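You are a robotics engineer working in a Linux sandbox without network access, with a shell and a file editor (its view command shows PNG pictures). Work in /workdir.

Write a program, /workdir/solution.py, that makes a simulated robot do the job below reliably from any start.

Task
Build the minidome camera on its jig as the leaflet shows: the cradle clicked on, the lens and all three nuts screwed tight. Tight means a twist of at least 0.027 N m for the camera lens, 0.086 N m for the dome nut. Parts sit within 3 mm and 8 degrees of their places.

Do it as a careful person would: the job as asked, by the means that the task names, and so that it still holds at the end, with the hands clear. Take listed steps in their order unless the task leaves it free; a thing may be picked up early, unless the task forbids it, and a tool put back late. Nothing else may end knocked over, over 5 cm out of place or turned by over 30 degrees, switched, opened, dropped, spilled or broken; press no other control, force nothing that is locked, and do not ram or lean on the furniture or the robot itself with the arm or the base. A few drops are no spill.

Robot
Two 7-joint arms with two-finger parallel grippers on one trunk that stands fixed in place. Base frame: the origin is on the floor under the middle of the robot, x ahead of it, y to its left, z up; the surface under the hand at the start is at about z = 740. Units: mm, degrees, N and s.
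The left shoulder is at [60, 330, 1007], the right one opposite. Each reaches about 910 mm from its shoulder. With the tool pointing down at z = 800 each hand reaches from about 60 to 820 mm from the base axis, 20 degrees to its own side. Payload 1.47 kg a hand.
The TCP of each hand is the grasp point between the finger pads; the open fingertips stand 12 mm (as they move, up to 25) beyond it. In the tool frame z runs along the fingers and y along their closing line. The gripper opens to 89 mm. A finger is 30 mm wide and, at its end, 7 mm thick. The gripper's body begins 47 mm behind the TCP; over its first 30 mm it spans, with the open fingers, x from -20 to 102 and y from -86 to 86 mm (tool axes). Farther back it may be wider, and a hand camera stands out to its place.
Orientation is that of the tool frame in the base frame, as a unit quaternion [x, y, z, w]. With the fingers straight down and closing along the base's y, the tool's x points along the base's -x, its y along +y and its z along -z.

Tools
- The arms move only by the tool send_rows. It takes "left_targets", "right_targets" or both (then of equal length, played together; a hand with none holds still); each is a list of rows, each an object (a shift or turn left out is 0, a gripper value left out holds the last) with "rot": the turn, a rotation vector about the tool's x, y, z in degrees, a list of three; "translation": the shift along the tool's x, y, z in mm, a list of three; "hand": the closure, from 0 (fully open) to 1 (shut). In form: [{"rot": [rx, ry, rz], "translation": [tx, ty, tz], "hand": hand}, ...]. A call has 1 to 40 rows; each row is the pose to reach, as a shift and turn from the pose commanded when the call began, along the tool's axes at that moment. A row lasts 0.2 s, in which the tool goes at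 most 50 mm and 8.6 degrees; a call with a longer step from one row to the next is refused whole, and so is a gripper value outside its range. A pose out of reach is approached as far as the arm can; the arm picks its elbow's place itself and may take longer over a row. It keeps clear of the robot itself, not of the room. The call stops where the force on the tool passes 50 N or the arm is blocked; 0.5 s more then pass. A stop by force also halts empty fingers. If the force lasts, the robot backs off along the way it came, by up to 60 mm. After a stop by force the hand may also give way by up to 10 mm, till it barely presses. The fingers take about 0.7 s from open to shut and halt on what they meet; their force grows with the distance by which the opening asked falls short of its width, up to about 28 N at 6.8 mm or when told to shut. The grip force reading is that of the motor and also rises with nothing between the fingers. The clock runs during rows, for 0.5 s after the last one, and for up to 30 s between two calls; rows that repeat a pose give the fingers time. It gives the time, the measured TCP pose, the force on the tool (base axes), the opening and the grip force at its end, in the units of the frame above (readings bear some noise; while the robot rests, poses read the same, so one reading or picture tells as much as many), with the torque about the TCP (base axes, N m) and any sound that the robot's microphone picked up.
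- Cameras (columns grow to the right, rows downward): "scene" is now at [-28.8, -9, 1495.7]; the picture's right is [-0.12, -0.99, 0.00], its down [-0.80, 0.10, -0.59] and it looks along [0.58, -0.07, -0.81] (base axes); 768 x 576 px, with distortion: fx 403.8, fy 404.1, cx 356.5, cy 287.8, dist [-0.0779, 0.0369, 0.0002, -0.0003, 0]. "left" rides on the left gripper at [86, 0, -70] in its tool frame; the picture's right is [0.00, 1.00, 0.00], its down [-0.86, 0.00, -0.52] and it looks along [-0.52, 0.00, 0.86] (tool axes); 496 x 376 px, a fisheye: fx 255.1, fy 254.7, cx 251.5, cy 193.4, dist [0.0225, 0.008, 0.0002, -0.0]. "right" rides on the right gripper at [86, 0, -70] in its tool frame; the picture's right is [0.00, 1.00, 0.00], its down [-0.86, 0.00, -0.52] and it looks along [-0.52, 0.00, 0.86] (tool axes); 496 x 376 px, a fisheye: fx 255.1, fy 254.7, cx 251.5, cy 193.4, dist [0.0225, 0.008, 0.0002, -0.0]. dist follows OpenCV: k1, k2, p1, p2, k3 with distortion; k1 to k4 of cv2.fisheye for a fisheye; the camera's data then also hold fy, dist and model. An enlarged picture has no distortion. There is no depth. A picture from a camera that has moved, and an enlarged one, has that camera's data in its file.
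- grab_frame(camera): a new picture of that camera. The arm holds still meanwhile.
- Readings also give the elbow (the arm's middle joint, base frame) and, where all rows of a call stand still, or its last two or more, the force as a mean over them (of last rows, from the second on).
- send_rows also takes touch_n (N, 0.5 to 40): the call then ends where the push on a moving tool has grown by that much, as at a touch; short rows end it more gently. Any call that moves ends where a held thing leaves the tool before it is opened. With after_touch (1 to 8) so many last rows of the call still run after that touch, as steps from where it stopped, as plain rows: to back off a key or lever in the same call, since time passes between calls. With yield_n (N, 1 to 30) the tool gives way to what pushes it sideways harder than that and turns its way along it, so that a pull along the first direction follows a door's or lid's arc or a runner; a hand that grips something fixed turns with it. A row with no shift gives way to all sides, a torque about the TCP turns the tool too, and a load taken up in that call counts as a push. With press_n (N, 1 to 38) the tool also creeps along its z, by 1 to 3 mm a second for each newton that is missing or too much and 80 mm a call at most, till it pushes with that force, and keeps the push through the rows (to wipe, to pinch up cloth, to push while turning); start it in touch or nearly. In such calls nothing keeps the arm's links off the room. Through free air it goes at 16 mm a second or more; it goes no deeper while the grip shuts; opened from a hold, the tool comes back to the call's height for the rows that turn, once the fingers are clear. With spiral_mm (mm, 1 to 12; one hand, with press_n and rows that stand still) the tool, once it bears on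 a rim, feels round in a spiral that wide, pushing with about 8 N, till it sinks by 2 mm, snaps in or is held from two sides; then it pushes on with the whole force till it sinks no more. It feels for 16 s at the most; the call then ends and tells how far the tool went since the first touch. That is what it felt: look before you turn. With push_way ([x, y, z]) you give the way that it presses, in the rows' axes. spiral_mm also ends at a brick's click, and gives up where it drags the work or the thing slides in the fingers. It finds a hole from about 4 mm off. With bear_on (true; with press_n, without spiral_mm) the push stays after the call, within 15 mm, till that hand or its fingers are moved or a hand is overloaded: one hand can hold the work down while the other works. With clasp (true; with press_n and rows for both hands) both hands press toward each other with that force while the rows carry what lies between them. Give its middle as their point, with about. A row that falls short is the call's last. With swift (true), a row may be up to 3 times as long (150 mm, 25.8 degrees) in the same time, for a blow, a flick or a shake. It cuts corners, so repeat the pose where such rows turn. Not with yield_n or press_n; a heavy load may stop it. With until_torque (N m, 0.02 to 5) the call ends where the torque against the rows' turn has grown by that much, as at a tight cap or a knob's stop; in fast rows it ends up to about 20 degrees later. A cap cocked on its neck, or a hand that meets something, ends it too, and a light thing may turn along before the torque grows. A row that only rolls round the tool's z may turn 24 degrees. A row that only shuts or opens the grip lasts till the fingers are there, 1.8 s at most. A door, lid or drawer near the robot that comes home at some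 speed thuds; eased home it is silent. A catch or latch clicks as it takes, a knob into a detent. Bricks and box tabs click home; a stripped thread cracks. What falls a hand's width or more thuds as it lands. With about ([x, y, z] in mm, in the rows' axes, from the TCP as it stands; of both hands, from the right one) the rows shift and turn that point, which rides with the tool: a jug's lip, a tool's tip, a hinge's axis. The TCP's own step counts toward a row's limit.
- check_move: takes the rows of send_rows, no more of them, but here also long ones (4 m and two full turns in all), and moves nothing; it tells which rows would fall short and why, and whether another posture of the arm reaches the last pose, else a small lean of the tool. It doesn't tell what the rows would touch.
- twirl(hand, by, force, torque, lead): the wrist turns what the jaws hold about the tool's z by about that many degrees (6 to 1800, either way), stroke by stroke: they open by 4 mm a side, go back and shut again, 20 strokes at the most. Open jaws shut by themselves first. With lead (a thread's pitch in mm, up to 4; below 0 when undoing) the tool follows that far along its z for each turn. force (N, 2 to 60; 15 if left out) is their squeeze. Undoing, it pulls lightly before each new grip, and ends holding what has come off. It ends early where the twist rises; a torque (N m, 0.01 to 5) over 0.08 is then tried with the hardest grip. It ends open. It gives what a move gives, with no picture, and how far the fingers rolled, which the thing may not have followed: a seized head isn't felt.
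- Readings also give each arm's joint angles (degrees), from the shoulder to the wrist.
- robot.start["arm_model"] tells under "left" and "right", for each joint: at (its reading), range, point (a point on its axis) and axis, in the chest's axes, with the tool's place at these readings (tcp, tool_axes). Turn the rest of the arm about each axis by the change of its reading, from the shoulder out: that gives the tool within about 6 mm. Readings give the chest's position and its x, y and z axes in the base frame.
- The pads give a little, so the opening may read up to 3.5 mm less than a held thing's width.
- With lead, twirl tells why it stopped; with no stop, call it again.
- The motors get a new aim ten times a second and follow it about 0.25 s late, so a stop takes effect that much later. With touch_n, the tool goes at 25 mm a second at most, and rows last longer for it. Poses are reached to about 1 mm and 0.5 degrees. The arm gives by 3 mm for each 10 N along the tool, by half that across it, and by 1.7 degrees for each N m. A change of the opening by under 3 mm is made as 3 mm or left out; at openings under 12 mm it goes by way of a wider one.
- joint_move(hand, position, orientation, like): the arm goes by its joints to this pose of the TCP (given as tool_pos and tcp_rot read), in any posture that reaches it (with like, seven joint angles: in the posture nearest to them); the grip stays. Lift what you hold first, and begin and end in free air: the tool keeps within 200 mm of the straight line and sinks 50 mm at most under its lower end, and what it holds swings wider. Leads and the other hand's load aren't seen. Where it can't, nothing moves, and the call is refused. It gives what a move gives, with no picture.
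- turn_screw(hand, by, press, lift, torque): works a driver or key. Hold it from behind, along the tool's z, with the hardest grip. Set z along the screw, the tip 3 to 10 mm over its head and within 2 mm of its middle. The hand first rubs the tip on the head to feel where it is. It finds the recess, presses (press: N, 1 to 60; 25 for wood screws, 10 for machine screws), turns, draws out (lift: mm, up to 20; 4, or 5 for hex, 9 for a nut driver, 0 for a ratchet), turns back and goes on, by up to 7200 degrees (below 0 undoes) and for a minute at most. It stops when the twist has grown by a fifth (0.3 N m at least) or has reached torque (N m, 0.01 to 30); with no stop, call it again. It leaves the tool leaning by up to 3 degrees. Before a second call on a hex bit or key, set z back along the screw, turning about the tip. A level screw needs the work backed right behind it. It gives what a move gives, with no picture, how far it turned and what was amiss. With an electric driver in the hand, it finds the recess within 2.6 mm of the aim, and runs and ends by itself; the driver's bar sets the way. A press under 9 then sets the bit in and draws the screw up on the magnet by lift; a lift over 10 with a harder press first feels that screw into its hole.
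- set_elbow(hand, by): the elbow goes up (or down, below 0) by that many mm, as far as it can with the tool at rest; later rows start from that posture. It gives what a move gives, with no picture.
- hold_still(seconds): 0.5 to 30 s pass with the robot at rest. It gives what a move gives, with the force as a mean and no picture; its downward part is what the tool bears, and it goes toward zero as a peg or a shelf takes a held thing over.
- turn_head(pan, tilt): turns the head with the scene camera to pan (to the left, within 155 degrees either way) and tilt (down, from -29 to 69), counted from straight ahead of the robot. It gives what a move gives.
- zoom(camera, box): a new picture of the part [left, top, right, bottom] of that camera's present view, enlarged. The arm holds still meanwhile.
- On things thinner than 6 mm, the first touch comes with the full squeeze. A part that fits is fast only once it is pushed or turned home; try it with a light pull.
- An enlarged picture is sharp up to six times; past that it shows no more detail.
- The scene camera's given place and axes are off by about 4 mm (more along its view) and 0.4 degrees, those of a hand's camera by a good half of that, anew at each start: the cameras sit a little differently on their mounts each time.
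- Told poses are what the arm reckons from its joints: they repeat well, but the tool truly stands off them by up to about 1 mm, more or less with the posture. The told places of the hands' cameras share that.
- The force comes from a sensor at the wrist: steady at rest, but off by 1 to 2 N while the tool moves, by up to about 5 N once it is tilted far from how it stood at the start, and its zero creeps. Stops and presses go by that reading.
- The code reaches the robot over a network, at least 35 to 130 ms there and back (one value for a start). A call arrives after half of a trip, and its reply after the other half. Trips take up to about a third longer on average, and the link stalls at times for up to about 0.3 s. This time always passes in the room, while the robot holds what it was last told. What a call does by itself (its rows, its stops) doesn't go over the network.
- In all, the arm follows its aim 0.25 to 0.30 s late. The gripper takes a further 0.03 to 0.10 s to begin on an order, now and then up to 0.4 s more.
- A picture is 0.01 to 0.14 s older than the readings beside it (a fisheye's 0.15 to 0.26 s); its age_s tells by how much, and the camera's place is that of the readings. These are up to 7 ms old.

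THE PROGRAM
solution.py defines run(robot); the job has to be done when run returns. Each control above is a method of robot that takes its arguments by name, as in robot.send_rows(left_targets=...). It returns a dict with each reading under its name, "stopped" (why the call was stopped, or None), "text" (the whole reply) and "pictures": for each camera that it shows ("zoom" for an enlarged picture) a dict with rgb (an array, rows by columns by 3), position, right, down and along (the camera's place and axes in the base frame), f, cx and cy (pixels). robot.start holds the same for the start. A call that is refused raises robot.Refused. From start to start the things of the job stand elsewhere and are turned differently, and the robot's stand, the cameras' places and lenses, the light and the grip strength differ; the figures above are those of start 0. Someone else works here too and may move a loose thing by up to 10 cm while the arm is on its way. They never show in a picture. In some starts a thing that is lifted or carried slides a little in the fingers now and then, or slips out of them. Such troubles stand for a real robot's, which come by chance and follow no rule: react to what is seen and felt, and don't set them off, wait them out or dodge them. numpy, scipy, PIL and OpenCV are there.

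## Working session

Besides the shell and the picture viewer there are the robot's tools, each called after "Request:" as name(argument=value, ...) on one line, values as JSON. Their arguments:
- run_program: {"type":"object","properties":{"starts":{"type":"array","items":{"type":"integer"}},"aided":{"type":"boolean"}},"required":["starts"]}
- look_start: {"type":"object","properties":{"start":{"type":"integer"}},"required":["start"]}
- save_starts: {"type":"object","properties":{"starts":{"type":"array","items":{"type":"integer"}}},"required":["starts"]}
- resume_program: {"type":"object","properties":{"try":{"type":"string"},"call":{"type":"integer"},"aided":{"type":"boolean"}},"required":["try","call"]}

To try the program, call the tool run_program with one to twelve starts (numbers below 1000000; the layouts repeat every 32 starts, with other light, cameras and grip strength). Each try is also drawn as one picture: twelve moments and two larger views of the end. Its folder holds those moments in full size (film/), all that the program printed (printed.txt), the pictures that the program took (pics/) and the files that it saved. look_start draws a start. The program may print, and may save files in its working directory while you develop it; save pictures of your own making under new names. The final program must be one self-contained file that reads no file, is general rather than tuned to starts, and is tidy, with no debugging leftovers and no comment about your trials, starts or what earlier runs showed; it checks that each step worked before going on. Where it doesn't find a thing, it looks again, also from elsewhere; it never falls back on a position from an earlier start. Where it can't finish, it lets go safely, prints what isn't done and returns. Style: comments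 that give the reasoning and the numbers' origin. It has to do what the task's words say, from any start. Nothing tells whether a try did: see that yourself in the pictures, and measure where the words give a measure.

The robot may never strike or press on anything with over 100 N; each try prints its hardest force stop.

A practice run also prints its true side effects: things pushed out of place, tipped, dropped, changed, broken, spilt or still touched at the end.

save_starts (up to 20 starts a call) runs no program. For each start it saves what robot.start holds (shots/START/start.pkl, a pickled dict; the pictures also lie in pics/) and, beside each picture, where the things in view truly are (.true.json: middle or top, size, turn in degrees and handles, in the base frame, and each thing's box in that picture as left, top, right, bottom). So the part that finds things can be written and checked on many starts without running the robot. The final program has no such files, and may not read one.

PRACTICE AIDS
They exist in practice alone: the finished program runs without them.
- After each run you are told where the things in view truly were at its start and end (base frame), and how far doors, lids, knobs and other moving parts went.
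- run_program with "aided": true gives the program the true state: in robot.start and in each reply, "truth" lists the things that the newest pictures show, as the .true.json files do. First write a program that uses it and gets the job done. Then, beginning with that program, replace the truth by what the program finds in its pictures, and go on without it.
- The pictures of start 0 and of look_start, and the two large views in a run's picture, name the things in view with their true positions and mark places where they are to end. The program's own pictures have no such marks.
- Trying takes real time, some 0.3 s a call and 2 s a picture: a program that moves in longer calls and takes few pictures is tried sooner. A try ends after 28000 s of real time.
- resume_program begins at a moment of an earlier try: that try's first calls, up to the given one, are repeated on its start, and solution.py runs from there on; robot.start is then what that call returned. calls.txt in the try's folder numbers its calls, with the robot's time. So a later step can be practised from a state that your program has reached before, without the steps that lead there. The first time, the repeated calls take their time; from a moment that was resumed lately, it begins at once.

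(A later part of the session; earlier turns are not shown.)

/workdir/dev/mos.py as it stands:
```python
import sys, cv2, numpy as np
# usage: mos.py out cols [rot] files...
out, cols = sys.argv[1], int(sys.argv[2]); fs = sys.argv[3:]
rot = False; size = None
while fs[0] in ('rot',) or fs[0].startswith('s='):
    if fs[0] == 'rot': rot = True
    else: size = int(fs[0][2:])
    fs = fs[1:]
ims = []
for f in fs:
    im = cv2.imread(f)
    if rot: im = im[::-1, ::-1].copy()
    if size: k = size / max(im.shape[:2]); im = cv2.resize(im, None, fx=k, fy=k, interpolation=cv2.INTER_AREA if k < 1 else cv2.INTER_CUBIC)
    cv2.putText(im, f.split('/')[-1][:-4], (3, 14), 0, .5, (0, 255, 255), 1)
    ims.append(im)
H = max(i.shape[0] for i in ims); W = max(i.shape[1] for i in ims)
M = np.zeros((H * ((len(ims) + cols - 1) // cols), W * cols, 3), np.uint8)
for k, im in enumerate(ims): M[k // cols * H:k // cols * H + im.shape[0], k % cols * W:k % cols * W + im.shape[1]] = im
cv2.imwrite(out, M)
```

```bash
cd /workdir; cat src/30_parts.py src/70_plan.py
```

```text
# ---------------------------------------------------------------- the parts, as measured (mm)
# A part's origin is the middle of its underside. Assembled, its x axis points away from the gland.

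THIRDS = (0, 120, 240)
PINS = ((15, 15), (-6, -15))
STUD_CIRCLE, STUD_TOP = 54.0, 31.5


def radial(radius, angle):
    return turn(z=angle) @ shift(radius)


def tube(inner, outer, bottom, top, at=None):
    return Solid([(inner, bottom), (outer, bottom), (outer, top), (inner, top)], at)


def spot(radius, height, at=None):
    """A flat round mark."""
    return rod(radius, height - 0.02, height, at)


def peg(radius, bottom, top, tip, taper, at):
    return Solid([(0, bottom), (radius, bottom), (radius, top - taper), (tip, top), (0, top)], at)


class Kind:
    """One sort of part: its shape, how the fingers take it, and where it sits above the jig's top.

    period is the turn after which it looks the same (0 if it is round). width is what the fingers close on, with
    their tips at the height tip, aside and across from its middle; ways are the hand's turns that fit its sides.
    seat is the height of its underside when it is home. Above that, it first meets what takes it at guide, is let
    go at drop where the fingers can go no lower, and rests at proud until it is clicked or screwed home.
    """

    def __init__(self, name, solids, period, width, tip, seat, guide, ways=range(0, 360, 15), aside=0.0,
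                 across=(0.0,), drop=0.0, proud=0.0, thread=None, bulk=None):
        self.name, self.solids, self.period, self.seat, self.guide = name, solids, period, seat, guide
        self.width, self.tip, self.ways, self.aside, self.across = width, tip, ways, aside, across
        self.drop, self.proud, self.thread, self.bulk = drop, proud, thread, bulk or solids
        self.points = outline(self.bulk)
        self.height, self.radius = self.points[:, 2].max(), np.hypot(*self.points[:, :2].T).max()

    def showing(self, angle):
        """What shows of a turn about the part's own axis."""
        return wrapped(angle, self.period) if self.period else 0.0

    def span(self, hold):
        """What the fingers close on from a pose in the part's frame: its height, if they take it end to end."""
        return self.height if abs(hold[2, 1]) > 0.7 else self.width


# free: degrees that a part can be turned blindly, a little short of its stop. torque: the twist to reach, in N m.
# stiffness: how fast the twist may grow, in N m a degree. swings: how far the hand may turn each way, the best first.
Thread = namedtuple('Thread', 'free torque stiffness swings')
SIDES = (0, 90, 180, 270)

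# The jig's origin is the middle of its four screws, on its top.
PEGS = [(x, side * y) for side in (1, -1) for x, y in ((49.65, 13.6), (21.65, 41.6), (-16.55, 51.9), (-40.15, 38.3))]
JIG = [box(153.8, 158.4, -12, 0),
       *[rod(2.85, 0, 0.6, shift(x, y)) for x in (-67.6, 67.6) for y in (-70, 70)],
       *[peg(4, 0, 10, 2.25, 2.9, shift(*at)) for at in PEGS]]
JIG_HEIGHT = RACK_HEIGHT = 12.0       # the rack is what the sealing ring waits on
NEST = shift(-2.35)

# The base is taken across its 84 mm drum, 4.3 mm off the middle: there the fingers pass between lugs and pegs.
BASE = Kind('dome base', [
    Solid([(0, 0), (42, 0), (42, 12), (34.55, 12), (34.55, 15.5), (31.9, 15.5), (31.9, 5), (0, 5)]),
    *[rod(9, 0, 11.9, radial(STUD_CIRCLE - 5, angle), core=(5, 0)) for angle in THIRDS],
    *[peg(2.5, 11.9, STUD_TOP, 1.4, 1.9, radial(STUD_CIRCLE, angle)) for angle in THIRDS],
    *[Solid([(0, 5), (3.85, 5), (3.85, 12), (2, 12), (2, 16.9), (0.9, 19.1), (0, 19.1)], shift(*at)) for at in PINS],
    *[rod(2.9, 5, 12, shift(*at)) for at in ((15, -15), (-15, 15), (-16, -15))],
    peg(5.5, 0, 17.3, 3, 4.8, shift(-41.5, 0, 6.3) @ turn(y=-90))],
    period=360, width=84, tip=6.5, seat=0, guide=10, ways=(0, 180), aside=4.3, drop=1.0)
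# The sealing ring squashes at 1 N and is pinched by its wall, 37 mm off its middle.
SEAL = Kind('sealing ring', [tube(36, 41, 0, 4)],
            period=0, width=7.5, tip=0.4, seat=12, guide=3.5, across=(37, -37), drop=2.5)
# The board is too thin for its edges and is taken by its plug.
BOARD = Kind('camera board', [
    box(42, 42, 0, 2), box(14, 14, 2, 12, chamfer=1.3), box(4.5, 18, 2, 7, shift(-18.5, 3)),
    box(12, 5, 2, 3, shift(-1.9, 17.7)), box(5, 12, 2, 3, shift(17.8, 0)), box(8, 5, 2, 3, shift(8.2, -17.7)),
    *[spot(2.8, 2.3, shift(*at)) for at in PINS]],
    period=360, width=14, tip=5.8, seat=12, guide=7.1, ways=(0, 180), aside=1.5, drop=2.0)
CRADLE = Kind('sensor cradle', [
    box(24, 24, 0, 10),
    Solid([(0, 10), (14.8, 10), (14.8, 19), (13.57, 19), (12.36, 17.8), (12.36, 12.2), (0, 12.2)], square=True)],
    period=90, width=29.6, tip=7.5, seat=14, guide=10, ways=SIDES, proud=1.3)
BLOCK = Kind('sensor block', [
    box(24, 24, 0, 14.9), box(5, 5, 14.9, 15.2),
    Solid([(6.23, 14.9), (8.48, 14.9), (8.48, 19.9), (7.04, 19.9), (6.23, 19.05)])],
    period=90, width=24, tip=7.8, seat=26.2, guide=6.8, ways=SIDES)
# The lens has three turns to go, onto a hard stop. Tight is 0.027 N m; the wrist's sensor alone scatters by that much.
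LENS = Kind('camera lens', [Solid([(0, 0), (5.2, 0), (5.9, 0.7), (5.9, 3.8), (8, 3.8), (8, 16.4), (7.3, 17.7),
                                   (5.8, 17.7), (0, 17.7)])],
            period=0, width=16, tip=5.5, seat=42.3, guide=3.8, proud=1.8, thread=Thread(950, 0.09, 0.02, (60, 37, 25)))
INFRARED = Kind('infrared ring', [
    tube(9.1, 19.95, 0, 7.95), *[spot(2.1, 8.5, radial(16.27, angle)) for angle in range(0, 360, 30)]],
    period=30, width=39.9, tip=1.5, seat=41.1, guide=19)
# The hood is soft. Squeezed by 0.3 to 2 mm it is held and still fits over the lens.
HOOD = Kind('lens hood', [Solid([(8.63, 0), (12.47, 0), (12.47, 10.9), (9.45, 10.9), (8.63, 10.1)])],
            period=0, width=24.9, tip=2.0, seat=49.1, guide=11, drop=2.5)
# The clear dome gives no edges to rely on, but it is in the way, and it is what the fingers take.
COVER = Kind('dome cover', [
    Solid([(34, 0), (42, 0), (42, 6), (26.8, 12), (26.7, 12), (26.7, 6)]),
    *[tube(2.93, 9, 0, 5.9, radial(STUD_CIRCLE, angle)) for angle in THIRDS],
    *[box(9, 16, 0, 5.9, radial(45, angle)) for angle in THIRDS]],
    period=120, width=58.8, tip=13.5, seat=16, guide=15.5,
    bulk=[*[rod(*step) for step in ((42, 0, 7), (37, 7, 9), (33, 9, 11), (29.4, 11, 37), (27, 37, 46), (21, 46, 55.5))],
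          *[rod(9, 0, 5.9, radial(STUD_CIRCLE - 5, angle), core=(5, 0)) for angle in THIRDS]])
# A nut has almost six turns to go and then squeezes the seal. Tight is 0.086 N m; the fingers slip at 0.15 to 0.2.
NUT = Kind('dome nut', [Solid([(3.52, 0), (6, 0), (6, 3.9), (8.5, 3.9), (8.5, 14), (2.82, 14), (2.82, 0.8)])],
           period=0, width=17, tip=6.5, seat=21.9, guide=9.6, proud=4.5, thread=Thread(2000, 0.14, 0.003, (50, 37, 25)))

ORDER = (BASE, SEAL, BOARD, CRADLE, BLOCK, LENS, INFRARED, HOOD, COVER, NUT, NUT, NUT)      # the leaflet's steps
SITS_ON = {SEAL: BASE, BOARD: BASE, CRADLE: BOARD, BLOCK: CRADLE, LENS: BLOCK, INFRARED: LENS, HOOD: LENS,
           COVER: BASE, NUT: BASE}
CLOSED = BASE.solids + moved(COVER.solids, shift(z=COVER.seat))      # the base with the cover on it


def fingers(opening):
    """The two fingertips in the tool frame: a 2 mm pad on a slightly larger plate."""
    solids = []
    for side in (1, -1):
        at = shift(0, side * opening / 2, tip_depth(opening)) @ turn(x=-90 * side)
        solids += [rod(3.4, 0, 2.05, shift(z=-21.1) @ at, core=(11.4, 15.6)),
                   rod(4.3, 2.05, 7.05, shift(z=-20.7) @ at, core=(11.65, 15.7))]
    return solids


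def knuckles(opening):
    """What else of the gripper can hide things from the hand camera."""
    tip, half = tip_depth(opening), opening / 2
    return [box(56, 104, -90, -47),
            *[box(20, 6.5, tip - 50, tip - 9, shift(0, side * (half + 10.4))) for side in (1, -1)],
            *[box(24, 34, tip - 70, tip - 39, shift(0, side * (half + 17))) for side in (1, -1)]]


# ---------------------------------------------------------------- keeping clear

LINK_MARGIN, HAND_MARGIN, FINGER_MARGIN = 15.0, 8.0, 2.0       # mm; the link balls are true to about 5 mm
VIA_SCATTER = np.array([1, 1, 1, 0.7, 0.2, 0.5, 0])      # it is the shoulder and the elbow that dodge


def placed(balls, pose):
    return np.c_[carry(pose, balls[:, :3]), balls[:, 3]]


class Space:
    """What a moving arm has to keep clear of: the side wall, the bench top, fixtures and shapes.

    Fixtures come as (height, map of the distance to their footprint). lenience is taken off all margins.
    barred lists poses of the tool that the fingers could not get to, whatever the model says.
    """

    def __init__(self, wall, solids, fixtures=(), lenience=0.0, barred=()):
        self.wall, self.fixtures, self.lenience, self.barred = wall, fixtures, lenience, barred
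        self.back = np.array([solid.back for solid in solids])
        self.rounding = np.array([0.0 if solid.square else solid.profile[:, 0].max() for solid in solids])
        self.low, self.high = np.array([solid.low for solid in solids]), np.array([solid.high for solid in solids])

    def room(self, balls, table=True):
        """The free distance round each ball."""
        local = np.einsum('nij,mj->mni', self.back[:, :3, :3], balls[:, :3]) + self.back[:, :3, 3]
        beside = np.maximum(np.abs(local[..., :2]) - self.high[:, :2] + self.rounding[:, None], 0)
        beside = np.maximum(np.hypot(beside[..., 0], beside[..., 1]) - self.rounding, 0)
        beyond = np.maximum(np.maximum(self.low[:, 2] - local[..., 2], local[..., 2] - self.high[:, 2]), 0)
        free = [np.hypot(beside, beyond).min(axis=1), balls[:, 1] - self.wall]
        if table:
            free.append(balls[:, 2] - TABLE)
        cells = balls[:, :2] - MAP_CORNER
        mapped = np.clip(cells, 0, np.array(MAP_SIZE) - 1).astype(int)
        for height, distance in self.fixtures:
            beside = distance[mapped[:, 0], mapped[:, 1]] + np.maximum(-cells[:, 0], 0)
            free.append(np.hypot(beside, np.maximum(balls[:, 2] - TABLE - height, 0)))
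        return np.min(free, axis=0) - balls[:, 3] + self.lenience

    def body_slack(self, chain, joints):
        """How much nearer the links and the gripper's body could come to anything."""
        links, hand = chain.link_balls(joints), placed(HAND_BALLS, chain.pose(joints))
        room = self.room(np.vstack([links, hand]))
        return min(room[:len(links)].min() - LINK_MARGIN, room[len(links):].min() - HAND_MARGIN)

    def finger_slack(self, tool, opening):
        """The same for the fingers at a part, where they may come right down to the bench."""
        balls = placed(finger_balls(opening), tool)
        if (balls[:, 2] - balls[:, 3]).min() < TABLE - 0.5 - self.lenience:
            return -1.0
        for pose in self.barred:
            if norm(gap(pose, tool)[:3]) < 6 and abs(pose[:3, 1] @ tool[:3, 1]) > 0.95:
                return -1.0
        return self.room(balls, table=False).min() - FINGER_MARGIN

    def slack(self, chain, joints, opening):
        """The same for the whole arm in free travel, where the fingers too keep well away."""
        fingertips = self.room(placed(finger_balls(opening), chain.pose(joints))).min() - LINK_MARGIN
        return min(self.body_slack(chain, joints), fingertips)

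    def postures(self, chain, tool, opening):
        """The best few postures at a pose in free air: roomy ones, with the elbow little swung."""
        free = [joints for joints in chain.postures(tool) if self.slack(chain, joints, opening) >= 0]
        return sorted(free, key=lambda joints: abs(joints[2]) / 3 - min(self.body_slack(chain, joints), 25))[:4]

    def allows(self, chain, joints, poses):
        """Whether rows can lead the arm from this posture through the poses."""
        for pose in [*between(chain.pose(joints), poses[0]), *poses[1:]]:
            joints = chain.solve(joints, pose)
            if not chain.sound(joints) or self.body_slack(chain, joints) < 0:
                return False
        return True

    def route(self, chain, start, end, opening):
        """Postures to pass on a joint move from start to end: none if the straight way is free, else one.

        An arm that is already too near something may stay that near, but not come nearer.
        """
        floor = min(0.0, self.slack(chain, start, opening), self.slack(chain, end, opening)) - 0.3

        def free(first, second):
            count = int(np.abs((second - first) / [3, 3, 3, 3, 6, 6, 10]).max()) + 3
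            return all(self.slack(chain, first + (second - first) * share, opening) > floor
                       for share in np.r_[0.02, np.arange(1, count) / count])

        if free(start, end):
            return [end]
        chance = np.random.default_rng(0)
        for scatter in np.linspace(8, 35, 300):
            via = start + (end - start) * chance.uniform(0.1, 0.9) + scatter * chance.normal(size=7) * VIA_SCATTER
            if chain.sound(via) and self.slack(chain, via, opening) > 8 and free(start, via) and free(via, end):
                return [via, end]
        return None


# ---------------------------------------------------------------- ways to take, carry and turn a part

SPARE = 7.0          # mm that each open finger stands off a part it is to take
AJAR = 6.0           # mm that the fingers open between two strokes at a thread
BACK_OFF = 100.0     # from this far back along the fingers the camera has its first look
HOVER = 14.0         # mm between a held part and what takes it, for the camera to see both
FIRST_TURN = 25.0    # degrees that a threaded part is started by, before the hand lets go of it

Plan = namedtuple('Plan', 'arm joints hold goal hover lenience')
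Stance = namedtuple('Stance', 'arm joints hold swing')


def gape(kind, hold):
    return min(kind.span(hold) + 2 * SPARE, FULLY_OPEN)


def grips(kind, hold):
    """The openings by which the fingers close; coming at full speed, they would flick a light part away."""
    width = kind.span(hold)
    return (width + 3.1, width - 1.1) if kind is HOOD else (width + 2, width - 2, 0)


def pinch(width, tip, way, tilt, across=0.0):
    """The tool's pose with the fingertips at the height tip. A tilt is about the closing line, so the pads stay flat.

    The pad's lower corner has a radius of 4.3 mm and lies 11.7 mm off the middle; the more the hand tilts,
    the more that corner does the holding.
    """
    corner = 11.7 * np.clip(tilt / 25, -1, 1)
    height = tip + 4.3 + (11.7 - abs(corner)) * abs(np.sin(np.radians(tilt)))
    return upright((0, 0, height), way) @ DOWN @ turn(y=tilt) @ shift(corner, across, 4.3 - tip_depth(width))


def grasps(kind, tilt):
    """The tool's poses, in the part's frame, in which the fingers can hold it."""
    return [shift(kind.aside) @ pinch(kind.width, kind.tip, way, tilt, across)
            for way in kind.ways for across in kind.across]


def pinches(kind, tip, ways, tilt):
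    """Poses good enough to get a part out of a tight spot: where the hand leans little, an end of the pads will do."""
    return [shift(*polar(end, way)) @ pinch(kind.width, tip, way, tilt)
            for end in ((0, 8, -8) if abs(tilt) < 10 else (0,)) for way in ways]


def makeshifts(kind, tilt):
    """Such poses for an upright part, a little higher up than its proper ones."""
    if kind in (BASE, SEAL):
        return []
    return pinches(kind, kind.tip + 1.7, SIDES if kind is BOARD else kind.ways, tilt)


def footings(thing):
    """Level frames under the middle of a toppled part, with x toward its top, or along a side if it is upside down."""
    kind, pose = thing.kind, thing.pose
    foot = [*thing.middle()[:2], carry(pose, kind.points)[:, 2].min()]
    if lean_of(pose) < 150:
        return [upright(foot, bearing((0, 0), pose[:2, 2]))]
    return [upright(foot, yaw_of(pose @ DOWN) + way) for way in kind.ways]


def righting(thing):
    """The tool's pose over a footing from which it can roll a toppled part upright.

    The hand leans 15 degrees toward the part's top and later swings to 55 the other way, where its body is 1 cm off
    the bench; the part falls the last 20 degrees by itself. For either corner of the pads to clear the bench in its
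    turn, they take it only 3 mm deep and 5 mm off their middle, and no lower than 8 mm.
    """
    height = max(thing.middle()[2] - carry(thing.pose, thing.kind.points)[:, 2].min(), 8)
    return shift(z=height) @ turn(y=15) @ turn(z=180) @ DOWN @ shift(5, 0, 3 - tip_depth(thing.kind.width))


def carrying(space, thing, hold, end):
    """Poses of a held part on its way to end: straight up, across as low as is safe, and straight down.

    Carried low, a part that slips has little way to fall; at 25 mm it still clears any small part on the bench.
    """
    kind = thing.kind
    rim = [(*polar(kind.radius - 6, angle), 6, 6) for angle in range(0, 360, 30)]
    hand = placed(np.vstack([finger_balls(kind.span(hold)), HAND_BALLS]), hold)
    balls = np.vstack([(0, 0, 6, 6), (0, 0, kind.height - 2, 6), rim, hand])

    def at(pose, height):
        return raised(pose, height - pose[2, 3])

    def safe(pose):
        return next((height for height in TABLE + np.arange(25, 125, 8)
                     if space.room(placed(balls, at(pose, height))).min() > 12), TABLE + 125)

    stations = [thing.pose, *between(thing.pose, end, mm=36)]
    legs = [max(safe(pose) for pose in [first, *between(first, second, mm=12)])
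            for first, second in zip(stations, stations[1:])]
    heights = np.maximum([thing.pose[2, 3] + 20, *legs], [*legs, end[2, 3]])
    way = between(thing.pose, at(thing.pose, heights[0]), mm=25)
    for station, height in zip(stations[1:], heights[1:]):
        way += between(way[-1], at(station, height), mm=48, degrees=8.3)
    return way + between(way[-1], end, mm=25)


def errand(space, thing, hold, goal, hover):
    """The tool's poses from where it takes a part to where it lets go of it."""
    way = [thing.pose, *carrying(space, thing, hold, raised(goal, hover)), goal]
    if thing.kind.thread:
        way.append(goal @ turn(z=-FIRST_TURN))
    return [pose @ hold for pose in way]


def best_plan(arm, space, thing, holds, goals, hover, whim, suits=lambda tool: True):
    """Tries holds, the roomiest first, with the goals that need the least turning. Returns a Plan or None.

    Of equally roomy holds, it prefers those that bring the wrist's last joint near the angle whim.
    """
    chain, ranked = arm.chain, []
    for hold in holds:
        tool = thing.pose @ hold
        slack = space.finger_slack(tool, gape(thing.kind, hold))
        if slack >= 0 and chain.may_reach(tool):
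            ranked.append((abs(chain.roll(tool) - whim) / 60 - min(slack, 8), len(ranked), hold))
    for _, _, hold in sorted(ranked):
        near = [goal for goal in goals if suits(goal @ hold) and chain.may_reach(goal @ hold)]
        near.sort(key=lambda goal: abs(chain.roll(goal @ hold) - chain.roll(thing.pose @ hold))
                  + abs(chain.roll(goal @ hold) - whim) + norm(goal[:3, 3] - thing.pose[:3, 3]))
        postures = space.postures(chain, thing.pose @ hold @ shift(z=-BACK_OFF), FULLY_OPEN) if near else []
        for goal in near[:9] if postures else []:
            way = errand(space, thing, hold, goal, hover)
            for joints in postures:
                if space.allows(chain, joints, way):
                    return Plan(arm, joints, hold, goal, hover, space.lenience)
    return None


def best_stance(arm, space, pose, holds, opening, swing, whim):
    """A posture above a built-in part, from which the hand can come down on it and turn by swing either way."""
    chain = arm.chain
    for hold in sorted(holds, key=lambda hold: abs(chain.roll(pose @ hold) - whim)):
        way = [pose @ turn(z=swing * share) @ hold for share in (0, 0.33, 0.67, 1, 0.5, 0, -0.33, -0.67, -1)]
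        if chain.may_reach(way[0]) and all(space.finger_slack(tool, opening) >= 0 for tool in way):
            for height in (70, 45):
                for joints in space.postures(chain, raised(way[0], height), opening):
                    if space.allows(chain, joints, way):
                        return Stance(arm, joints, hold, swing)
    return None
```

```bash
cd /workdir; ls runs/043*; cat /tmp/d6.py; cat dev/tap.py; cat dev/t_hunt.sh; cat dev/t_observe.py
```

```text
runs/043_start32:
calls.txt
film
film.png
log.txt
map017.jpg
map058.jpg
map068.jpg
map138.jpg
map160.jpg
map198.jpg
map273.jpg
map296.jpg
map482.jpg
map537.jpg
map559.jpg
map584.jpg
map602.jpg
map620.jpg
map641.jpg
map659.jpg
o017.jpg
o039.jpg
o041.jpg
o071.jpg
o074.jpg
o076.jpg
o090.jpg
o092.jpg
o097.jpg
o102.jpg
o107.jpg
o109.jpg
o114.jpg
o119.jpg
o123.jpg
o125.jpg
o141.jpg
o143.jpg
o163.jpg
o165.jpg
o170.jpg
o175.jpg
o179.jpg
o181.jpg
o201.jpg
o205.jpg
o208.jpg
o210.jpg
o227.jpg
o229.jpg
o234.jpg
o240.jpg
o244.jpg
o254.jpg
o256.jpg
o277.jpg
o279.jpg
o299.jpg
o301.jpg
o306.jpg
o311.jpg
o315.jpg
o317.jpg
o322.jpg
o329.jpg
o333.jpg
o403.jpg
o407.jpg
o409.jpg
o414.jpg
o419.jpg
o459.jpg
o463.jpg
o465.jpg
o485.jpg
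o487.jpg
o492.jpg
o497.jpg
o501.jpg
o503.jpg
o508.jpg
o514.jpg
o518.jpg
o520.jpg
o540.jpg
o542.jpg
o562.jpg
o565.jpg
o567.jpg
o587.jpg
o590.jpg
o605.jpg
o608.jpg
o623.jpg
o626.jpg
o629.jpg
o644.jpg
o647.jpg
o662.jpg
o664.jpg
o669.jpg
o676.jpg
o680.jpg
o683.jpg
o685.jpg
o700.jpg
o703.jpg
o706.jpg
o709.jpg
o712.jpg
o715.jpg
o718.jpg
o721.jpg
o723.jpg
pics
printed.txt
solution.py
state_0_base.pkl
state_10_nut.pkl
state_1_ring.pkl
state_2_board.pkl
state_3_cradle.pkl
state_4_block.pkl
state_5_lens.pkl
state_6_ir.pkl
state_7_hood.pkl
state_8_cover.pkl
state_9_nut.pkl
v017_jig.pkl
v039_base.pkl
v041_base.pkl
v071_base.pkl
v074_base.pkl
v076_base.pkl
v090_base.pkl
v092_base.pkl
v097_base.pkl
v097_jig.pkl
v102_base.pkl
v107_ring.pkl
v109_ring.pkl
v114_base.pkl
v114_ring.pkl
v119_ring.pkl
v123_board.pkl
v125_board.pkl
v141_board.pkl
v143_board.pkl
v163_board.pkl
v165_board.pkl
v170_base.pkl
v170_board.pkl
v175_board.pkl
v179_cradle.pkl
v181_cradle.pkl
v201_cradle.pkl
v205_cradle.pkl
v208_cradle.pkl
v210_cradle.pkl
v227_cradle.pkl
v229_cradle.pkl
v234_board.pkl
v234_cradle.pkl
v240_cradle.pkl
v244_cradle.pkl
v254_block.pkl
v256_block.pkl
v277_block.pkl
v279_block.pkl
v299_block.pkl
v301_block.pkl
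v306_block.pkl
v306_cradle.pkl
v311_block.pkl
v315_lens.pkl
v317_lens.pkl
v322_block.pkl
v322_lens.pkl
v329_lens.pkl
v333_lens.pkl
v403_lens.pkl
v407_ir.pkl
v409_ir.pkl
v414_ir.pkl
v414_lens.pkl
v419_ir.pkl
v419_lens.pkl
v459_ir.pkl
v463_hood.pkl
v465_hood.pkl
v485_hood.pkl
v487_hood.pkl
v492_hood.pkl
v492_lens.pkl
v497_hood.pkl
v501_cover.pkl
v503_cover.pkl
v508_base.pkl
v508_cover.pkl
v514_cover.pkl
v518_nut.pkl
v520_nut.pkl
v540_nut.pkl
v542_nut.pkl
v562_nut.pkl
v565_nut.pkl
v567_nut.pkl
v587_nut.pkl
v590_nut.pkl
v605_nut.pkl
v608_nut.pkl
v623_nut.pkl
v626_nut.pkl
v629_nut.pkl
v644_nut.pkl
v647_nut.pkl
v662_nut.pkl
v664_nut.pkl
v669_closed.pkl
v669_nut.pkl
v676_nut.pkl
v680_nut.pkl
v683_nut.pkl
v685_nut.pkl
v700_nut.pkl
v703_nut.pkl
v706_nut.pkl
v709_nut.pkl
v712_nut.pkl
v715_nut.pkl
v718_nut.pkl
v721_nut.pkl
v723_nut.pkl

runs/043_start41:
calls.txt
film
film.png
log.txt
map016.jpg
map056.jpg
map095.jpg
map133.jpg
map189.jpg
map242.jpg
map264.jpg
map291.jpg
map315.jpg
map373.jpg
map391.jpg
map412.jpg
map454.jpg
map475.jpg
map497.jpg
map521.jpg
map539.jpg
map558.jpg
map579.jpg
map597.jpg
map622.jpg
map641.jpg
map665.jpg
o016.jpg
o037.jpg
o039.jpg
o059.jpg
o061.jpg
o066.jpg
o071.jpg
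o076.jpg
o078.jpg
o098.jpg
o101.jpg
o103.jpg
o118.jpg
o120.jpg
o137.jpg
o139.jpg
o144.jpg
o149.jpg
o154.jpg
o156.jpg
o161.jpg
o166.jpg
o170.jpg
o172.jpg
o192.jpg
o194.jpg
o207.jpg
o209.jpg
o214.jpg
o220.jpg
o224.jpg
o245.jpg
o247.jpg
o267.jpg
o270.jpg
o272.jpg
o294.jpg
o297.jpg
o299.jpg
o318.jpg
o321.jpg
o323.jpg
o338.jpg
o340.jpg
o345.jpg
o350.jpg
o354.jpg
o356.jpg
o376.jpg
o379.jpg
o394.jpg
o397.jpg
o400.jpg
o415.jpg
o418.jpg
o421.jpg
o457.jpg
o460.jpg
o463.jpg
o478.jpg
o481.jpg
o485.jpg
o500.jpg
o503.jpg
o506.jpg
o509.jpg
o524.jpg
o527.jpg
o542.jpg
o546.jpg
o561.jpg
o564.jpg
o566.jpg
o582.jpg
o585.jpg
o600.jpg
o603.jpg
o606.jpg
o610.jpg
o625.jpg
o629.jpg
o644.jpg
o647.jpg
o650.jpg
o653.jpg
o668.jpg
pics
printed.txt
solution.py
state_0_base.pkl
state_1_ring.pkl
state_2_board.pkl
state_3_cradle.pkl
state_4_block.pkl
state_5_lens.pkl
v016_jig.pkl
v037_base.pkl
v039_base.pkl
v059_base.pkl
v061_base.pkl
v066_base.pkl
v066_jig.pkl
v071_base.pkl
v076_ring.pkl
v078_ring.pkl
v098_ring.pkl
v101_ring.pkl
v103_ring.pkl
v118_ring.pkl
v120_ring.pkl
v137_ring.pkl
v139_ring.pkl
v144_base.pkl
v144_ring.pkl
v149_ring.pkl
v154_board.pkl
v156_board.pkl
v161_base.pkl
v161_board.pkl
v166_board.pkl
v170_cradle.pkl
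v172_cradle.pkl
v192_cradle.pkl
v194_cradle.pkl
v207_cradle.pkl
v209_cradle.pkl
v214_board.pkl
v214_cradle.pkl
v220_cradle.pkl
v224_cradle.pkl
v245_block.pkl
v247_block.pkl
v267_block.pkl
v270_block.pkl
v272_block.pkl
v294_block.pkl
v297_block.pkl
v299_block.pkl
v318_block.pkl
v321_block.pkl
v323_block.pkl
v338_block.pkl
v340_block.pkl
v345_block.pkl
v345_cradle.pkl
v350_block.pkl
v354_lens.pkl
v356_lens.pkl
v376_lens.pkl
v379_lens.pkl
v394_lens.pkl
v397_lens.pkl
v400_lens.pkl
v415_lens.pkl
v418_lens.pkl
v421_lens.pkl
v457_lens.pkl
v460_lens.pkl
v463_lens.pkl
v478_lens.pkl
v481_lens.pkl
v485_lens.pkl
v500_lens.pkl
v503_lens.pkl
v506_lens.pkl
v509_lens.pkl
v524_lens.pkl
v527_lens.pkl
v542_lens.pkl
v546_lens.pkl
v561_lens.pkl
v564_lens.pkl
v566_lens.pkl
v582_lens.pkl
v585_lens.pkl
v600_lens.pkl
v603_lens.pkl
v606_lens.pkl
v610_lens.pkl
v625_lens.pkl
v629_lens.pkl
v644_lens.pkl
v647_lens.pkl
v650_lens.pkl
v653_lens.pkl
v668_lens.pkl

runs/043_start43:
calls.txt
film
film.png
log.txt
map017.jpg
map090.jpg
map158.jpg
map197.jpg
map229.jpg
map260.jpg
map371.jpg
map417.jpg
map436.jpg
map479.jpg
map528.jpg
o017.jpg
o038.jpg
o040.jpg
o045.jpg
o050.jpg
o055.jpg
o057.jpg
o062.jpg
o067.jpg
o071.jpg
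o073.jpg
o093.jpg
o095.jpg
o100.jpg
o105.jpg
o110.jpg
o112.jpg
o117.jpg
o123.jpg
o128.jpg
o139.jpg
o141.jpg
o161.jpg
o163.jpg
o168.jpg
o173.jpg
o178.jpg
o180.jpg
o200.jpg
o203.jpg
o205.jpg
o232.jpg
o235.jpg
o237.jpg
o263.jpg
o265.jpg
o270.jpg
o277.jpg
o281.jpg
o348.jpg
o352.jpg
o354.jpg
o374.jpg
o377.jpg
o387.jpg
o401.jpg
o420.jpg
o424.jpg
o439.jpg
o442.jpg
o445.jpg
o482.jpg
o485.jpg
o488.jpg
o498.jpg
o512.jpg
o531.jpg
pics
printed.txt
solution.py
state_0_base.pkl
state_1_ring.pkl
state_2_board.pkl
state_3_cradle.pkl
state_4_block.pkl
state_5_lens.pkl
state_6_ir.pkl
v017_jig.pkl
v038_base.pkl
v040_base.pkl
v045_base.pkl
v045_jig.pkl
v050_base.pkl
v055_ring.pkl
v057_ring.pkl
v062_base.pkl
v062_ring.pkl
v067_ring.pkl
v071_board.pkl
v073_board.pkl
v093_board.pkl
v095_board.pkl
v100_base.pkl
v100_board.pkl
v105_board.pkl
v110_cradle.pkl
v112_cradle.pkl
v117_board.pkl
v117_cradle.pkl
v123_cradle.pkl
v128_cradle.pkl
v139_block.pkl
v141_block.pkl
v161_block.pkl
v163_block.pkl
v168_block.pkl
v168_cradle.pkl
v173_block.pkl
v178_lens.pkl
v180_lens.pkl
v200_lens.pkl
v203_lens.pkl
v205_lens.pkl
v232_lens.pkl
v235_lens.pkl
v237_lens.pkl
v263_lens.pkl
v265_lens.pkl
v270_block.pkl
v270_lens.pkl
v277_lens.pkl
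v281_lens.pkl
v348_lens.pkl
v352_ir.pkl
v354_ir.pkl
v374_ir.pkl
v377_ir.pkl
v387_ir.pkl
v401_ir.pkl
v420_ir.pkl
v424_ir.pkl
v439_ir.pkl
v442_ir.pkl
v445_ir.pkl
v482_ir.pkl
v485_ir.pkl
v488_ir.pkl
v498_ir.pkl
v512_ir.pkl
v531_ir.pkl

runs/043_start47:
calls.txt
film
film.png
log.txt
map017.jpg
map057.jpg
map096.jpg
map123.jpg
map182.jpg
map243.jpg
map292.jpg
map423.jpg
map523.jpg
map544.jpg
map585.jpg
o017.jpg
o038.jpg
o040.jpg
o060.jpg
o062.jpg
o067.jpg
o072.jpg
o077.jpg
o079.jpg
o099.jpg
o102.jpg
o104.jpg
o126.jpg
o129.jpg
o131.jpg
o146.jpg
o148.jpg
o153.jpg
o158.jpg
o163.jpg
o165.jpg
o185.jpg
o189.jpg
o191.jpg
o208.jpg
o210.jpg
o215.jpg
o220.jpg
o224.jpg
o226.jpg
o246.jpg
o248.jpg
o253.jpg
o259.jpg
o263.jpg
o273.jpg
o275.jpg
o295.jpg
o297.jpg
o302.jpg
o308.jpg
o312.jpg
o314.jpg
o319.jpg
o326.jpg
o330.jpg
o400.jpg
o404.jpg
o406.jpg
o426.jpg
o428.jpg
o433.jpg
o438.jpg
o467.jpg
o471.jpg
o473.jpg
o478.jpg
o483.jpg
o487.jpg
o489.jpg
o494.jpg
o500.jpg
o504.jpg
o506.jpg
o526.jpg
o528.jpg
o547.jpg
o549.jpg
o554.jpg
o561.jpg
o566.jpg
o568.jpg
o588.jpg
o590.jpg
o595.jpg
o602.jpg
o607.jpg
o609.jpg
o614.jpg
o621.jpg
pics
printed.txt
solution.py
state_0_base.pkl
state_10_nut.pkl
state_11_nut.pkl
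state_1_ring.pkl
state_2_board.pkl
state_3_cradle.pkl
state_4_block.pkl
state_5_lens.pkl
state_6_ir.pkl
state_7_hood.pkl
state_8_cover.pkl
state_9_nut.pkl
v017_jig.pkl
v038_base.pkl
v040_base.pkl
v060_base.pkl
v062_base.pkl
v067_base.pkl
v067_jig.pkl
v072_base.pkl
v077_ring.pkl
v079_ring.pkl
v099_ring.pkl
v102_ring.pkl
v104_ring.pkl
v126_ring.pkl
v129_ring.pkl
v131_ring.pkl
v146_ring.pkl
v148_ring.pkl
v153_base.pkl
v153_ring.pkl
v158_ring.pkl
v163_board.pkl
v165_board.pkl
v185_board.pkl
v189_board.pkl
v191_board.pkl
v208_board.pkl
v210_board.pkl
v215_base.pkl
v215_board.pkl
v220_board.pkl
v224_cradle.pkl
v226_cradle.pkl
v246_cradle.pkl
v248_cradle.pkl
v253_board.pkl
v253_cradle.pkl
v259_cradle.pkl
v263_cradle.pkl
v273_block.pkl
v275_block.pkl
v295_block.pkl
v297_block.pkl
v302_block.pkl
v302_cradle.pkl
v308_block.pkl
v312_lens.pkl
v314_lens.pkl
v319_block.pkl
v319_lens.pkl
v326_lens.pkl
v330_lens.pkl
v400_lens.pkl
v404_ir.pkl
v406_ir.pkl
v426_ir.pkl
v428_ir.pkl
v433_ir.pkl
v433_lens.pkl
v438_ir.pkl
v438_lens.pkl
v467_ir.pkl
v471_hood.pkl
v473_hood.pkl
v478_hood.pkl
v478_lens.pkl
v483_hood.pkl
v487_cover.pkl
v489_cover.pkl
v494_base.pkl
v494_cover.pkl
v500_cover.pkl
v504_nut.pkl
v506_nut.pkl
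v526_nut.pkl
v528_nut.pkl
v547_nut.pkl
v549_nut.pkl
v554_closed.pkl
v554_nut.pkl
v561_nut.pkl
v566_nut.pkl
v568_nut.pkl
v588_nut.pkl
v590_nut.pkl
v595_closed.pkl
v595_nut.pkl
v602_nut.pkl
v607_nut.pkl
v609_nut.pkl
v614_closed.pkl
v614_nut.pkl
v621_nut.pkl
__file__='/workdir/dev/lib.py'
exec(open('dev/lib.py').read())
import sys
K={(k.name.split()[-1] if k is not INFRARED else 'ir'):k for k in ORDER}
_h=hunt
def hunt(*a):
    o=_h(*a); print('   hunt',o[0][:3,3],'lean %.0f %.2f'%(lean_of(o[0]),o[1])); return o
ims=[]
for c in sys.argv[1:]:
    v,d,bl=load_view('runs/%s.pkl'%c); k=K[d['name']]; t=Thing(k,d['before'].copy()); print(c)
    ok=t.observe(v,d['distance'],bl,d['rests'] if len(d['rests'])!=4 else d['rests'][:2]); print(ok,t.pose[:3,3],lean_of(t.pose))
    ims+=[draw(v,[(k.solids,t.pose,bl)]), cv2.resize(np.uint8(stencil_of(v,k).smooth*2),tuple(v.size))]
mosaic(ims,4,'pics/a.png')
# ---- development taps (not part of the final program)
import pickle, time, traceback, os, io
import builtins, re
_log = open('log.txt', 'w')
def print(*a):
    builtins.print(*a, file=_log, flush=True); line = ' '.join(map(str, a))
    if re.match('Trouble|CRASH|END|Not done|The camera|Stopped|   DROP', line): builtins.print(line.replace('; the commanded pose is now the measured one', '')[:900 if 'CRASH' in line else 110])
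np.set_printoptions(precision=2, suppress=True, linewidth=200)
class Tap:
    def __init__(self, robot, first=0):
        self.real, self.start, self.Refused, self.n, self.last, self.truth, self.t = robot, robot.start, robot.Refused, first, None, None, 0
    def __getattr__(self, name):
        def call(**k):
            if time.time() - T0 > LIMIT: raise Enough
            o = getattr(self.real, name)(**k); self.n += 1; self.t = o.get('t', self.t)
            if name in ('zoom', 'grab_frame'):
                self.truth = o.get('truth'); return o
            h = k.get('hand') or ('left' if 'left_targets' in k else 'right')
            rows = k.get(h + '_targets'); extra = {a: b for a, b in k.items() if not a.endswith('targets') and a not in ('hand', 'position', 'orientation', 'like')}
            what = '%d rows%s' % (len(rows), ' hand %.2f' % rows[-1]['hand'] if 'hand' in rows[-1] else '') if rows else name
            dq = ' dq %.0f' % np.abs(np.array(o[h + '_joint angles']) - k['like']).max() if 'like' in k else ''
            print('  %3d %5.0fs %s %s %s%s -> %s F%s Tz%.3f w%.1f/%.0f %s' % (self.n, o['t'], h[0], what, extra or '', dq, o[h + '_tool_pos'], o[h + '_force'], o[h + '_ft_torque'][2], o[h + '_width'], o[h + '_finger_force'], (o['stopped'] or '').replace('the force on the tool changed by as much as was asked; the commanded pose now lies on the row\'s line, as far along as the tool got', 'TOUCH')[:150]), *['%s=%s' % (a, b) for a, b in o.items() if a.replace(h + '_', '') not in KNOWN and not a.startswith(('left_', 'right_', 'left j', 'right j', 'stopped'))])
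            self.last = o
            return o
        return call
KNOWN = 'stopped,text,t,tool_pos,tcp_rot,force,ft_torque,width,finger_force,joint angles,elbow,chest position,chest axes,head pan, tilt,pictures,truth'.split(',') + ['head pan, tilt']
NAMES = {id(k.solids): k.name.split()[-1] if k is not INFRARED else 'ir' for k in ORDER}; NAMES[id(JIG)] = 'jig'; NAMES[id(CLOSED)] = 'closed'
NOSCREW, LIMIT = False, 3000
SHOTS, TAP, KEEP, STOP, T0, _depth, _seen = {}, [], False, 99, time.time(), [0], []
def _record(view, solids, before, pose, blockers, **more):
    name = NAMES.get(id(solids), 'hood'); n = TAP[0].n
    im = SHOTS.setdefault(n, np.ascontiguousarray((255 * (view.rgb[::-1, ::-1, ::-1] / 255.) ** .7).astype(np.uint8)))
    for old in [k for k in SHOTS if k < n]: del SHOTS[old]
    t = Trace(view, solids, pose, blockers, 7); t.match(pose, 1.5)
    for p, w, o in zip(t.pixels, t.weight, t.offset):
        cv2.circle(im, tuple(np.round((view.size - 1 - p) * 16).astype(int)), 16, (0, 255, 0) if w > 0 and abs(o) < 1.2 else (0, 0, 255), -1, cv2.LINE_AA, 4)
    cv2.putText(im, str(n), (4, 24), 0, .8, (255, 0, 255), 2); cv2.imwrite('o%03d.jpg' % n, im)
    if KEEP: pickle.dump(dict(rgb=view.rgb, pose=view.pose, focus=view.focus, centre=view.centre, name=name, at=pose, before=before, blockers=[(s.profile, s.at, s.core, s.square) for s in blockers], **more), open('v%03d_%s.pkl' % (n, name), 'wb'))
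_sight, _locate, _fit = sight, locate, fit
def sight(view, solids, pose, distance, blockers, *a, **k):
    _depth[0] += 1; out = _sight(view, solids, pose, distance, blockers, *a, **k); _depth[0] -= 1
    if _depth[0]: _seen.append(('L', out[1], out[2], solids)); return out
    _record(view, solids, pose, out[1], blockers)
    print('      sight %d %s %s moved %s rise %.2f sup %.2f' % (TAP[0].n, NAMES.get(id(solids)), out[0][:3, 3], gap(pose, out[0])[[0, 1, 5]], out[1][2, 3] - pose[2, 3], out[2])); return out
def locate(view, solids, *a, **k):
    _depth[0] += 1; out = _locate(view, solids, *a, **k); _depth[0] -= 1
    if not _depth[0] and view.silhouettes: print('      calibrate %.2f %s' % (out[1], gap(inverse(CAMERA_MOUNT), out[0])))
    return out
def fit(view, solids, pose, spread, *a, **k):
    out = _fit(view, solids, pose, spread, *a, **k)
    if _depth[0] == 1: _seen.append(('F', *out))
    return out
_hunt = hunt
def hunt(*a):
    _depth[0] += 1; out = _hunt(*a); _depth[0] -= 1; _seen.append(('S', *out)); return out
_observe = Thing.observe
def observe(self, view, distance, blockers, rests=()):
    before, state, c0 = self.pose.copy(), dict(level=self.level, bias=self.bias, held=self.held, rests=rests, distance=distance), time.process_time(); _seen.clear()
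    _depth[0] += 1; ok = _observe(self, view, distance, blockers, rests); _depth[0] -= 1
    _depth[0] += 2; _record(view, max(_seen, key=lambda s: s[2] if s[0] == 'L' else -1)[3], before, slid(view, self.pose, self.middle(), self.bias) if ok else max(_seen, key=lambda s: s[2])[1], blockers, **state); _depth[0] -= 2
    print('      see %d %s %s %s%s %s moved %s | %s | %.1fs' % (TAP[0].n, NAMES[id(self.kind.solids)], 'held' if self.held is not None else 'loose' if len(rests) else 'set', 'ok' if ok else 'MISSING', '' if self.level else ' ASKEW %.1f' % lean_of(self.pose), self.pose[:3, 3], gap(before, self.pose)[[0, 1, 2, 5]],
          ' '.join('%s %.2f z%+.1f' % (w, s, p[2, 3] - before[2, 3]) + (' l%.1f' % lean_of(inverse(before) @ p) if w != 'L' else '') for w, p, s, *_ in _seen), time.process_time() - c0))
    return ok
Thing.observe = observe
KINDS = {k.name: k for k in ORDER}
class _P(pickle.Pickler):
    def persistent_id(self, o): return o.name if isinstance(o, Kind) else None
class _U(pickle.Unpickler):
    def persistent_load(self, name): return KINDS[name]
def save_state(job, name):
    b = job.bench; d = dict(n=TAP[0].n, jig=b.jig, wall=b.wall, loose=[vars(t) for t in b.loose], built=[vars(t) for t in b.built], corr=job.correction, pan=job.pan, arms=[(a.mount, a.level, a.parked) for a in job.arms])
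    if name.startswith('0'): d.update(settled=b.settled, fixtures=[(h, m.astype(np.float16)) for h, m in b.fixtures], start={k: v for k, v in TAP[0].start.items() if k != 'truth'})
    _P(open('state_%s.pkl' % name, 'wb')).dump(d)
def read_state(folder, name):
    import glob
    d = _U(open(glob.glob('/workdir/runs/%s/state_0*.pkl' % folder.split('+')[0])[0], 'rb')).load(); d.update(_U(open('/workdir/runs/%s/state_%s.pkl' % (folder.split('+')[-1], name), 'rb')).load())
    return d
def fill_state(job, d):
    def thing(v): t = Thing(v['kind'], v['pose']); vars(t).update(v); return t
    b = job.bench; b.jig, b.wall, b.fixtures, b.survey = d['jig'], d['wall'], [(h, m.astype(float)) for h, m in d['fixtures']], True
    b.settled = d.get('settled'); b.loose, b.built, job.correction, job.pan, job.stale = [thing(v) for v in d['loose']], [thing(v) for v in d['built']], d['corr'], d['pan'], True
    for a, m in zip(job.arms, d['arms']): a.mount, a.level, a.parked = m
def load_state(robot, folder, name):
    d = read_state(folder, name); tap = Tap(robot, d['n']); now = robot.start; tap.start = d['start']; TAP[:] = [tap]; job = Job(tap); fill_state(job, d)
    o = now if 'right_tool_pos' in now else tap.hold_still(seconds=0.5)
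    for a in job.arms: a.note(o); a.aim = a.tool.copy()
    return job
class Enough(Exception): pass
_persist = Job.persist
def persist(self, step, *details):
    b = self.bench
    if step.__name__ == 'mount':
        if len(b.built) >= STOP: save_state(self, '%d_stop' % len(b.built)); raise Enough
        save_state(self, '%d_%s' % (len(b.built), NAMES[id(details[0].solids)]))
    print('==', step.__name__, *[NAMES[id(getattr(d, 'kind', d).solids)] if isinstance(d, (Thing, Kind)) else getattr(d, 'side', d) for d in details], 'after call', TAP[0].n, 't %.0f real %.0f' % (TAP[0].t, time.time() - T0))
    if step.__name__ == 'screw' and details[0].kind is NUT and NOSCREW: return
    out = _persist(self, step, *details)
    if step.__name__ == 'feel_bench': print('   level %.2f' % details[0].level)
    return out
Job.persist = persist
_stock = Bench.take_stock
def take_stock(self, views):
    _stock(self, views); print('   stock', ' '.join('%s%s(%.0f,%.0f)' % (NAMES[id(t.kind.solids)], '' if t.sure else '?', *t.pose[:2, 3]) for t in self.loose), 'MISSING' * (len(self.loose) + len(self.built) < 12), 'wall %.0f' % self.wall)
    im = (self.survey.rgb * .8).astype(np.uint8)
    for (h, m), c in zip(self.fixtures, ((0, 255, 0), (255, 255, 0), (255, 0, 0))): im[(m == 0) ^ ndimage.binary_erosion(m == 0, iterations=2)] = c
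    cv2.imwrite('map%03d.jpg' % TAP[0].n, im[::-1, ::-1, ::-1])
Bench.take_stock = take_stock
_lower = Job.lower
def lower(self, arm, goal, height):
    h = _lower(self, arm, goal, height); print('      lowered to %.1f' % h); return h
Job.lower = lower
_twist = Strokes.twist
def twist(self):
    t = _twist(self); print('        twist %.3f at %.0f' % (t, self.angle)); return t
Strokes.twist = twist
_best_plan, _best_stance = best_plan, best_stance
def best_plan(arm, space, thing, *a, **k):
    t0 = time.process_time(); p = _best_plan(arm, space, thing, *a, **k)
    if p: print('   plan', arm.side, 'tilt %.0f' % lean_of(p.hold @ DOWN), '%.1fs' % (time.process_time() - t0), 'yaw', round(yaw_of(thing.pose @ p.hold @ DOWN)), '->', round(yaw_of(p.goal @ p.hold @ DOWN)), 'goal', p.goal[:3, 3], p.joints.round(), 'lenient' * bool(p.lenience))
    return p
def best_stance(arm, space, pose, *a, **k):
    p = _best_stance(arm, space, pose, *a, **k)
    if p: print('   stance', arm.side, 'tilt %.0f' % lean_of(p.hold @ DOWN), 'swing', p.swing, 'yaw', round(yaw_of(pose @ p.hold @ DOWN)), p.joints.round())
    return p
_run = run
def run(robot):
    global T0
    T0 = time.time(); TAP.append(Tap(robot))
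    try: _run(TAP[0])
    except Enough: pass
    except Exception: print('CRASH', traceback.format_exc()[-900:])
    print('END t %.0f real %.0f' % (TAP[0].t, time.time() - T0))
export OMP_NUM_THREADS=1 OPENBLAS_NUM_THREADS=1
python3 dev/t_hunt.py 0 > /tmp/h0 2>&1 & python3 dev/t_hunt.py 1 > /tmp/h1 2>&1; wait; cat /tmp/h0 /tmp/h1
"""t_observe.py pattern [held|set|loose] -> replays Thing.observe on recorded views"""
__file__='/workdir/dev/lib.py'
exec(open('/workdir/dev/lib.py').read())
import sys
K={(k.name.split()[-1] if k is not INFRARED else 'ir'):k for k in ORDER}
for g in sorted(glob.glob('/workdir/runs/%s.pkl'%sys.argv[1])):
    v,d,bl=load_view(g)
    if 'rests' not in d: continue
    what='held' if d['held'] is not None else 'loose' if len(d['rests']) else 'set'
    if what not in sys.argv[2]: continue
    t=Thing(K[d['name']],d['before'].copy(),level=d['level']); t.bias,t.held=d['bias'],d['held']
    c=time.process_time(); ok=t.observe(v,float(sys.argv[3]) if len(sys.argv)>3 and sys.argv[3][0]!='-' else d['distance'],bl,(740,752) if '-r' in sys.argv and len(d['rests']) else d['rests']); c=time.process_time()-c
    at=slid(v,t.pose,t.middle(),t.bias); tr=Trace(v,t.kind.solids,at,bl); tr.match(at,1.5)
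    old=Trace(v,t.kind.solids,d['at'],bl); old.match(d['at'],1.5)
    if not t.level or not ok or lean_of(inverse(d['before'])@d['at'])>0.01 or '-a' in sys.argv:
        print(g[14:-4].ljust(26),what,'ok ' if ok else 'MISS','level' if t.level else 'ASKEW %4.1f'%lean_of(inverse(d['before'])@t.pose),gap(d['before'],t.pose)[:3],'sup %.2f (was %.2f, lean %.1f)'%(tr.support(),old.support(),lean_of(inverse(d['before'])@d['at'])),'%.1fs'%c)
```

```bash
cd /workdir; cat dev/lib.py | head -60; python3 dev/mos.py pics/a.png 4 s=400 runs/043_start41/o376.jpg runs/043_start41/o379.jpg runs/043_start41/o394.jpg runs/043_start41/o397.jpg runs/043_start43/o374.jpg runs/043_start43/o377.jpg runs/043_start43/o387.jpg runs/043_start43/o420.jpg runs/043_start32/o562.jpg runs/043_start32/o565.jpg runs/043_start32/o587.jpg runs/043_start32/o590.jpg
```

```text
import glob, pickle, os, time, json
from scipy.optimize import least_squares
_here = os.path.dirname(os.path.abspath(__file__))
for _f in sorted(glob.glob(_here + '/../src/[0-9]*.py')): exec(compile(open(_f).read(), _f, 'exec'))
np.set_printoptions(precision=2, suppress=True, linewidth=170)
def draw(view, items, k=1):
    im = cv2.resize(view.rgb[:, :, ::-1], None, fx=k, fy=k, interpolation=cv2.INTER_CUBIC)
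    for solids, pose, blockers in items:
        t = Trace(view, solids, pose, blockers)
        if not len(t.points): continue
        t.match(pose, 1.5)
        for p, w, o in zip(t.pixels, t.weight, t.offset):
            cv2.circle(im, tuple(np.round(((p + .5) * k - .5) * 16).astype(int)), 14, (0, 255, 0) if w > 0 and abs(o) < 1.2 else (0, 0, 255), -1, cv2.LINE_AA, 4)
    return im
def mosaic(ims, cols, out):
    H = max(i.shape[0] for i in ims); W = max(i.shape[1] for i in ims)
    M = np.zeros((H * ((len(ims) + cols - 1) // cols), W * cols, 3), np.uint8)
    for k, im in enumerate(ims): M[k // cols * H:k // cols * H + im.shape[0], k % cols * W:k % cols * W + im.shape[1]] = im
    cv2.imwrite(out, M)
def load_view(path):
    d = pickle.load(open(path, 'rb'))
    v = View(dict(rgb=d['rgb'], right=d['pose'][:3, 0], down=d['pose'][:3, 1], along=d['pose'][:3, 2], position=d['pose'][:3, 3], f=d['focus'][0], fy=d['focus'][1], cx=d['centre'][0], cy=d['centre'][1]))
    return v, d, [Solid(*b) for b in d['blockers']]
SHAPES = {(k.name.split()[-1] if k is not INFRARED else 'ir'): k.solids for k in ORDER}; SHAPES['jig'] = JIG
```

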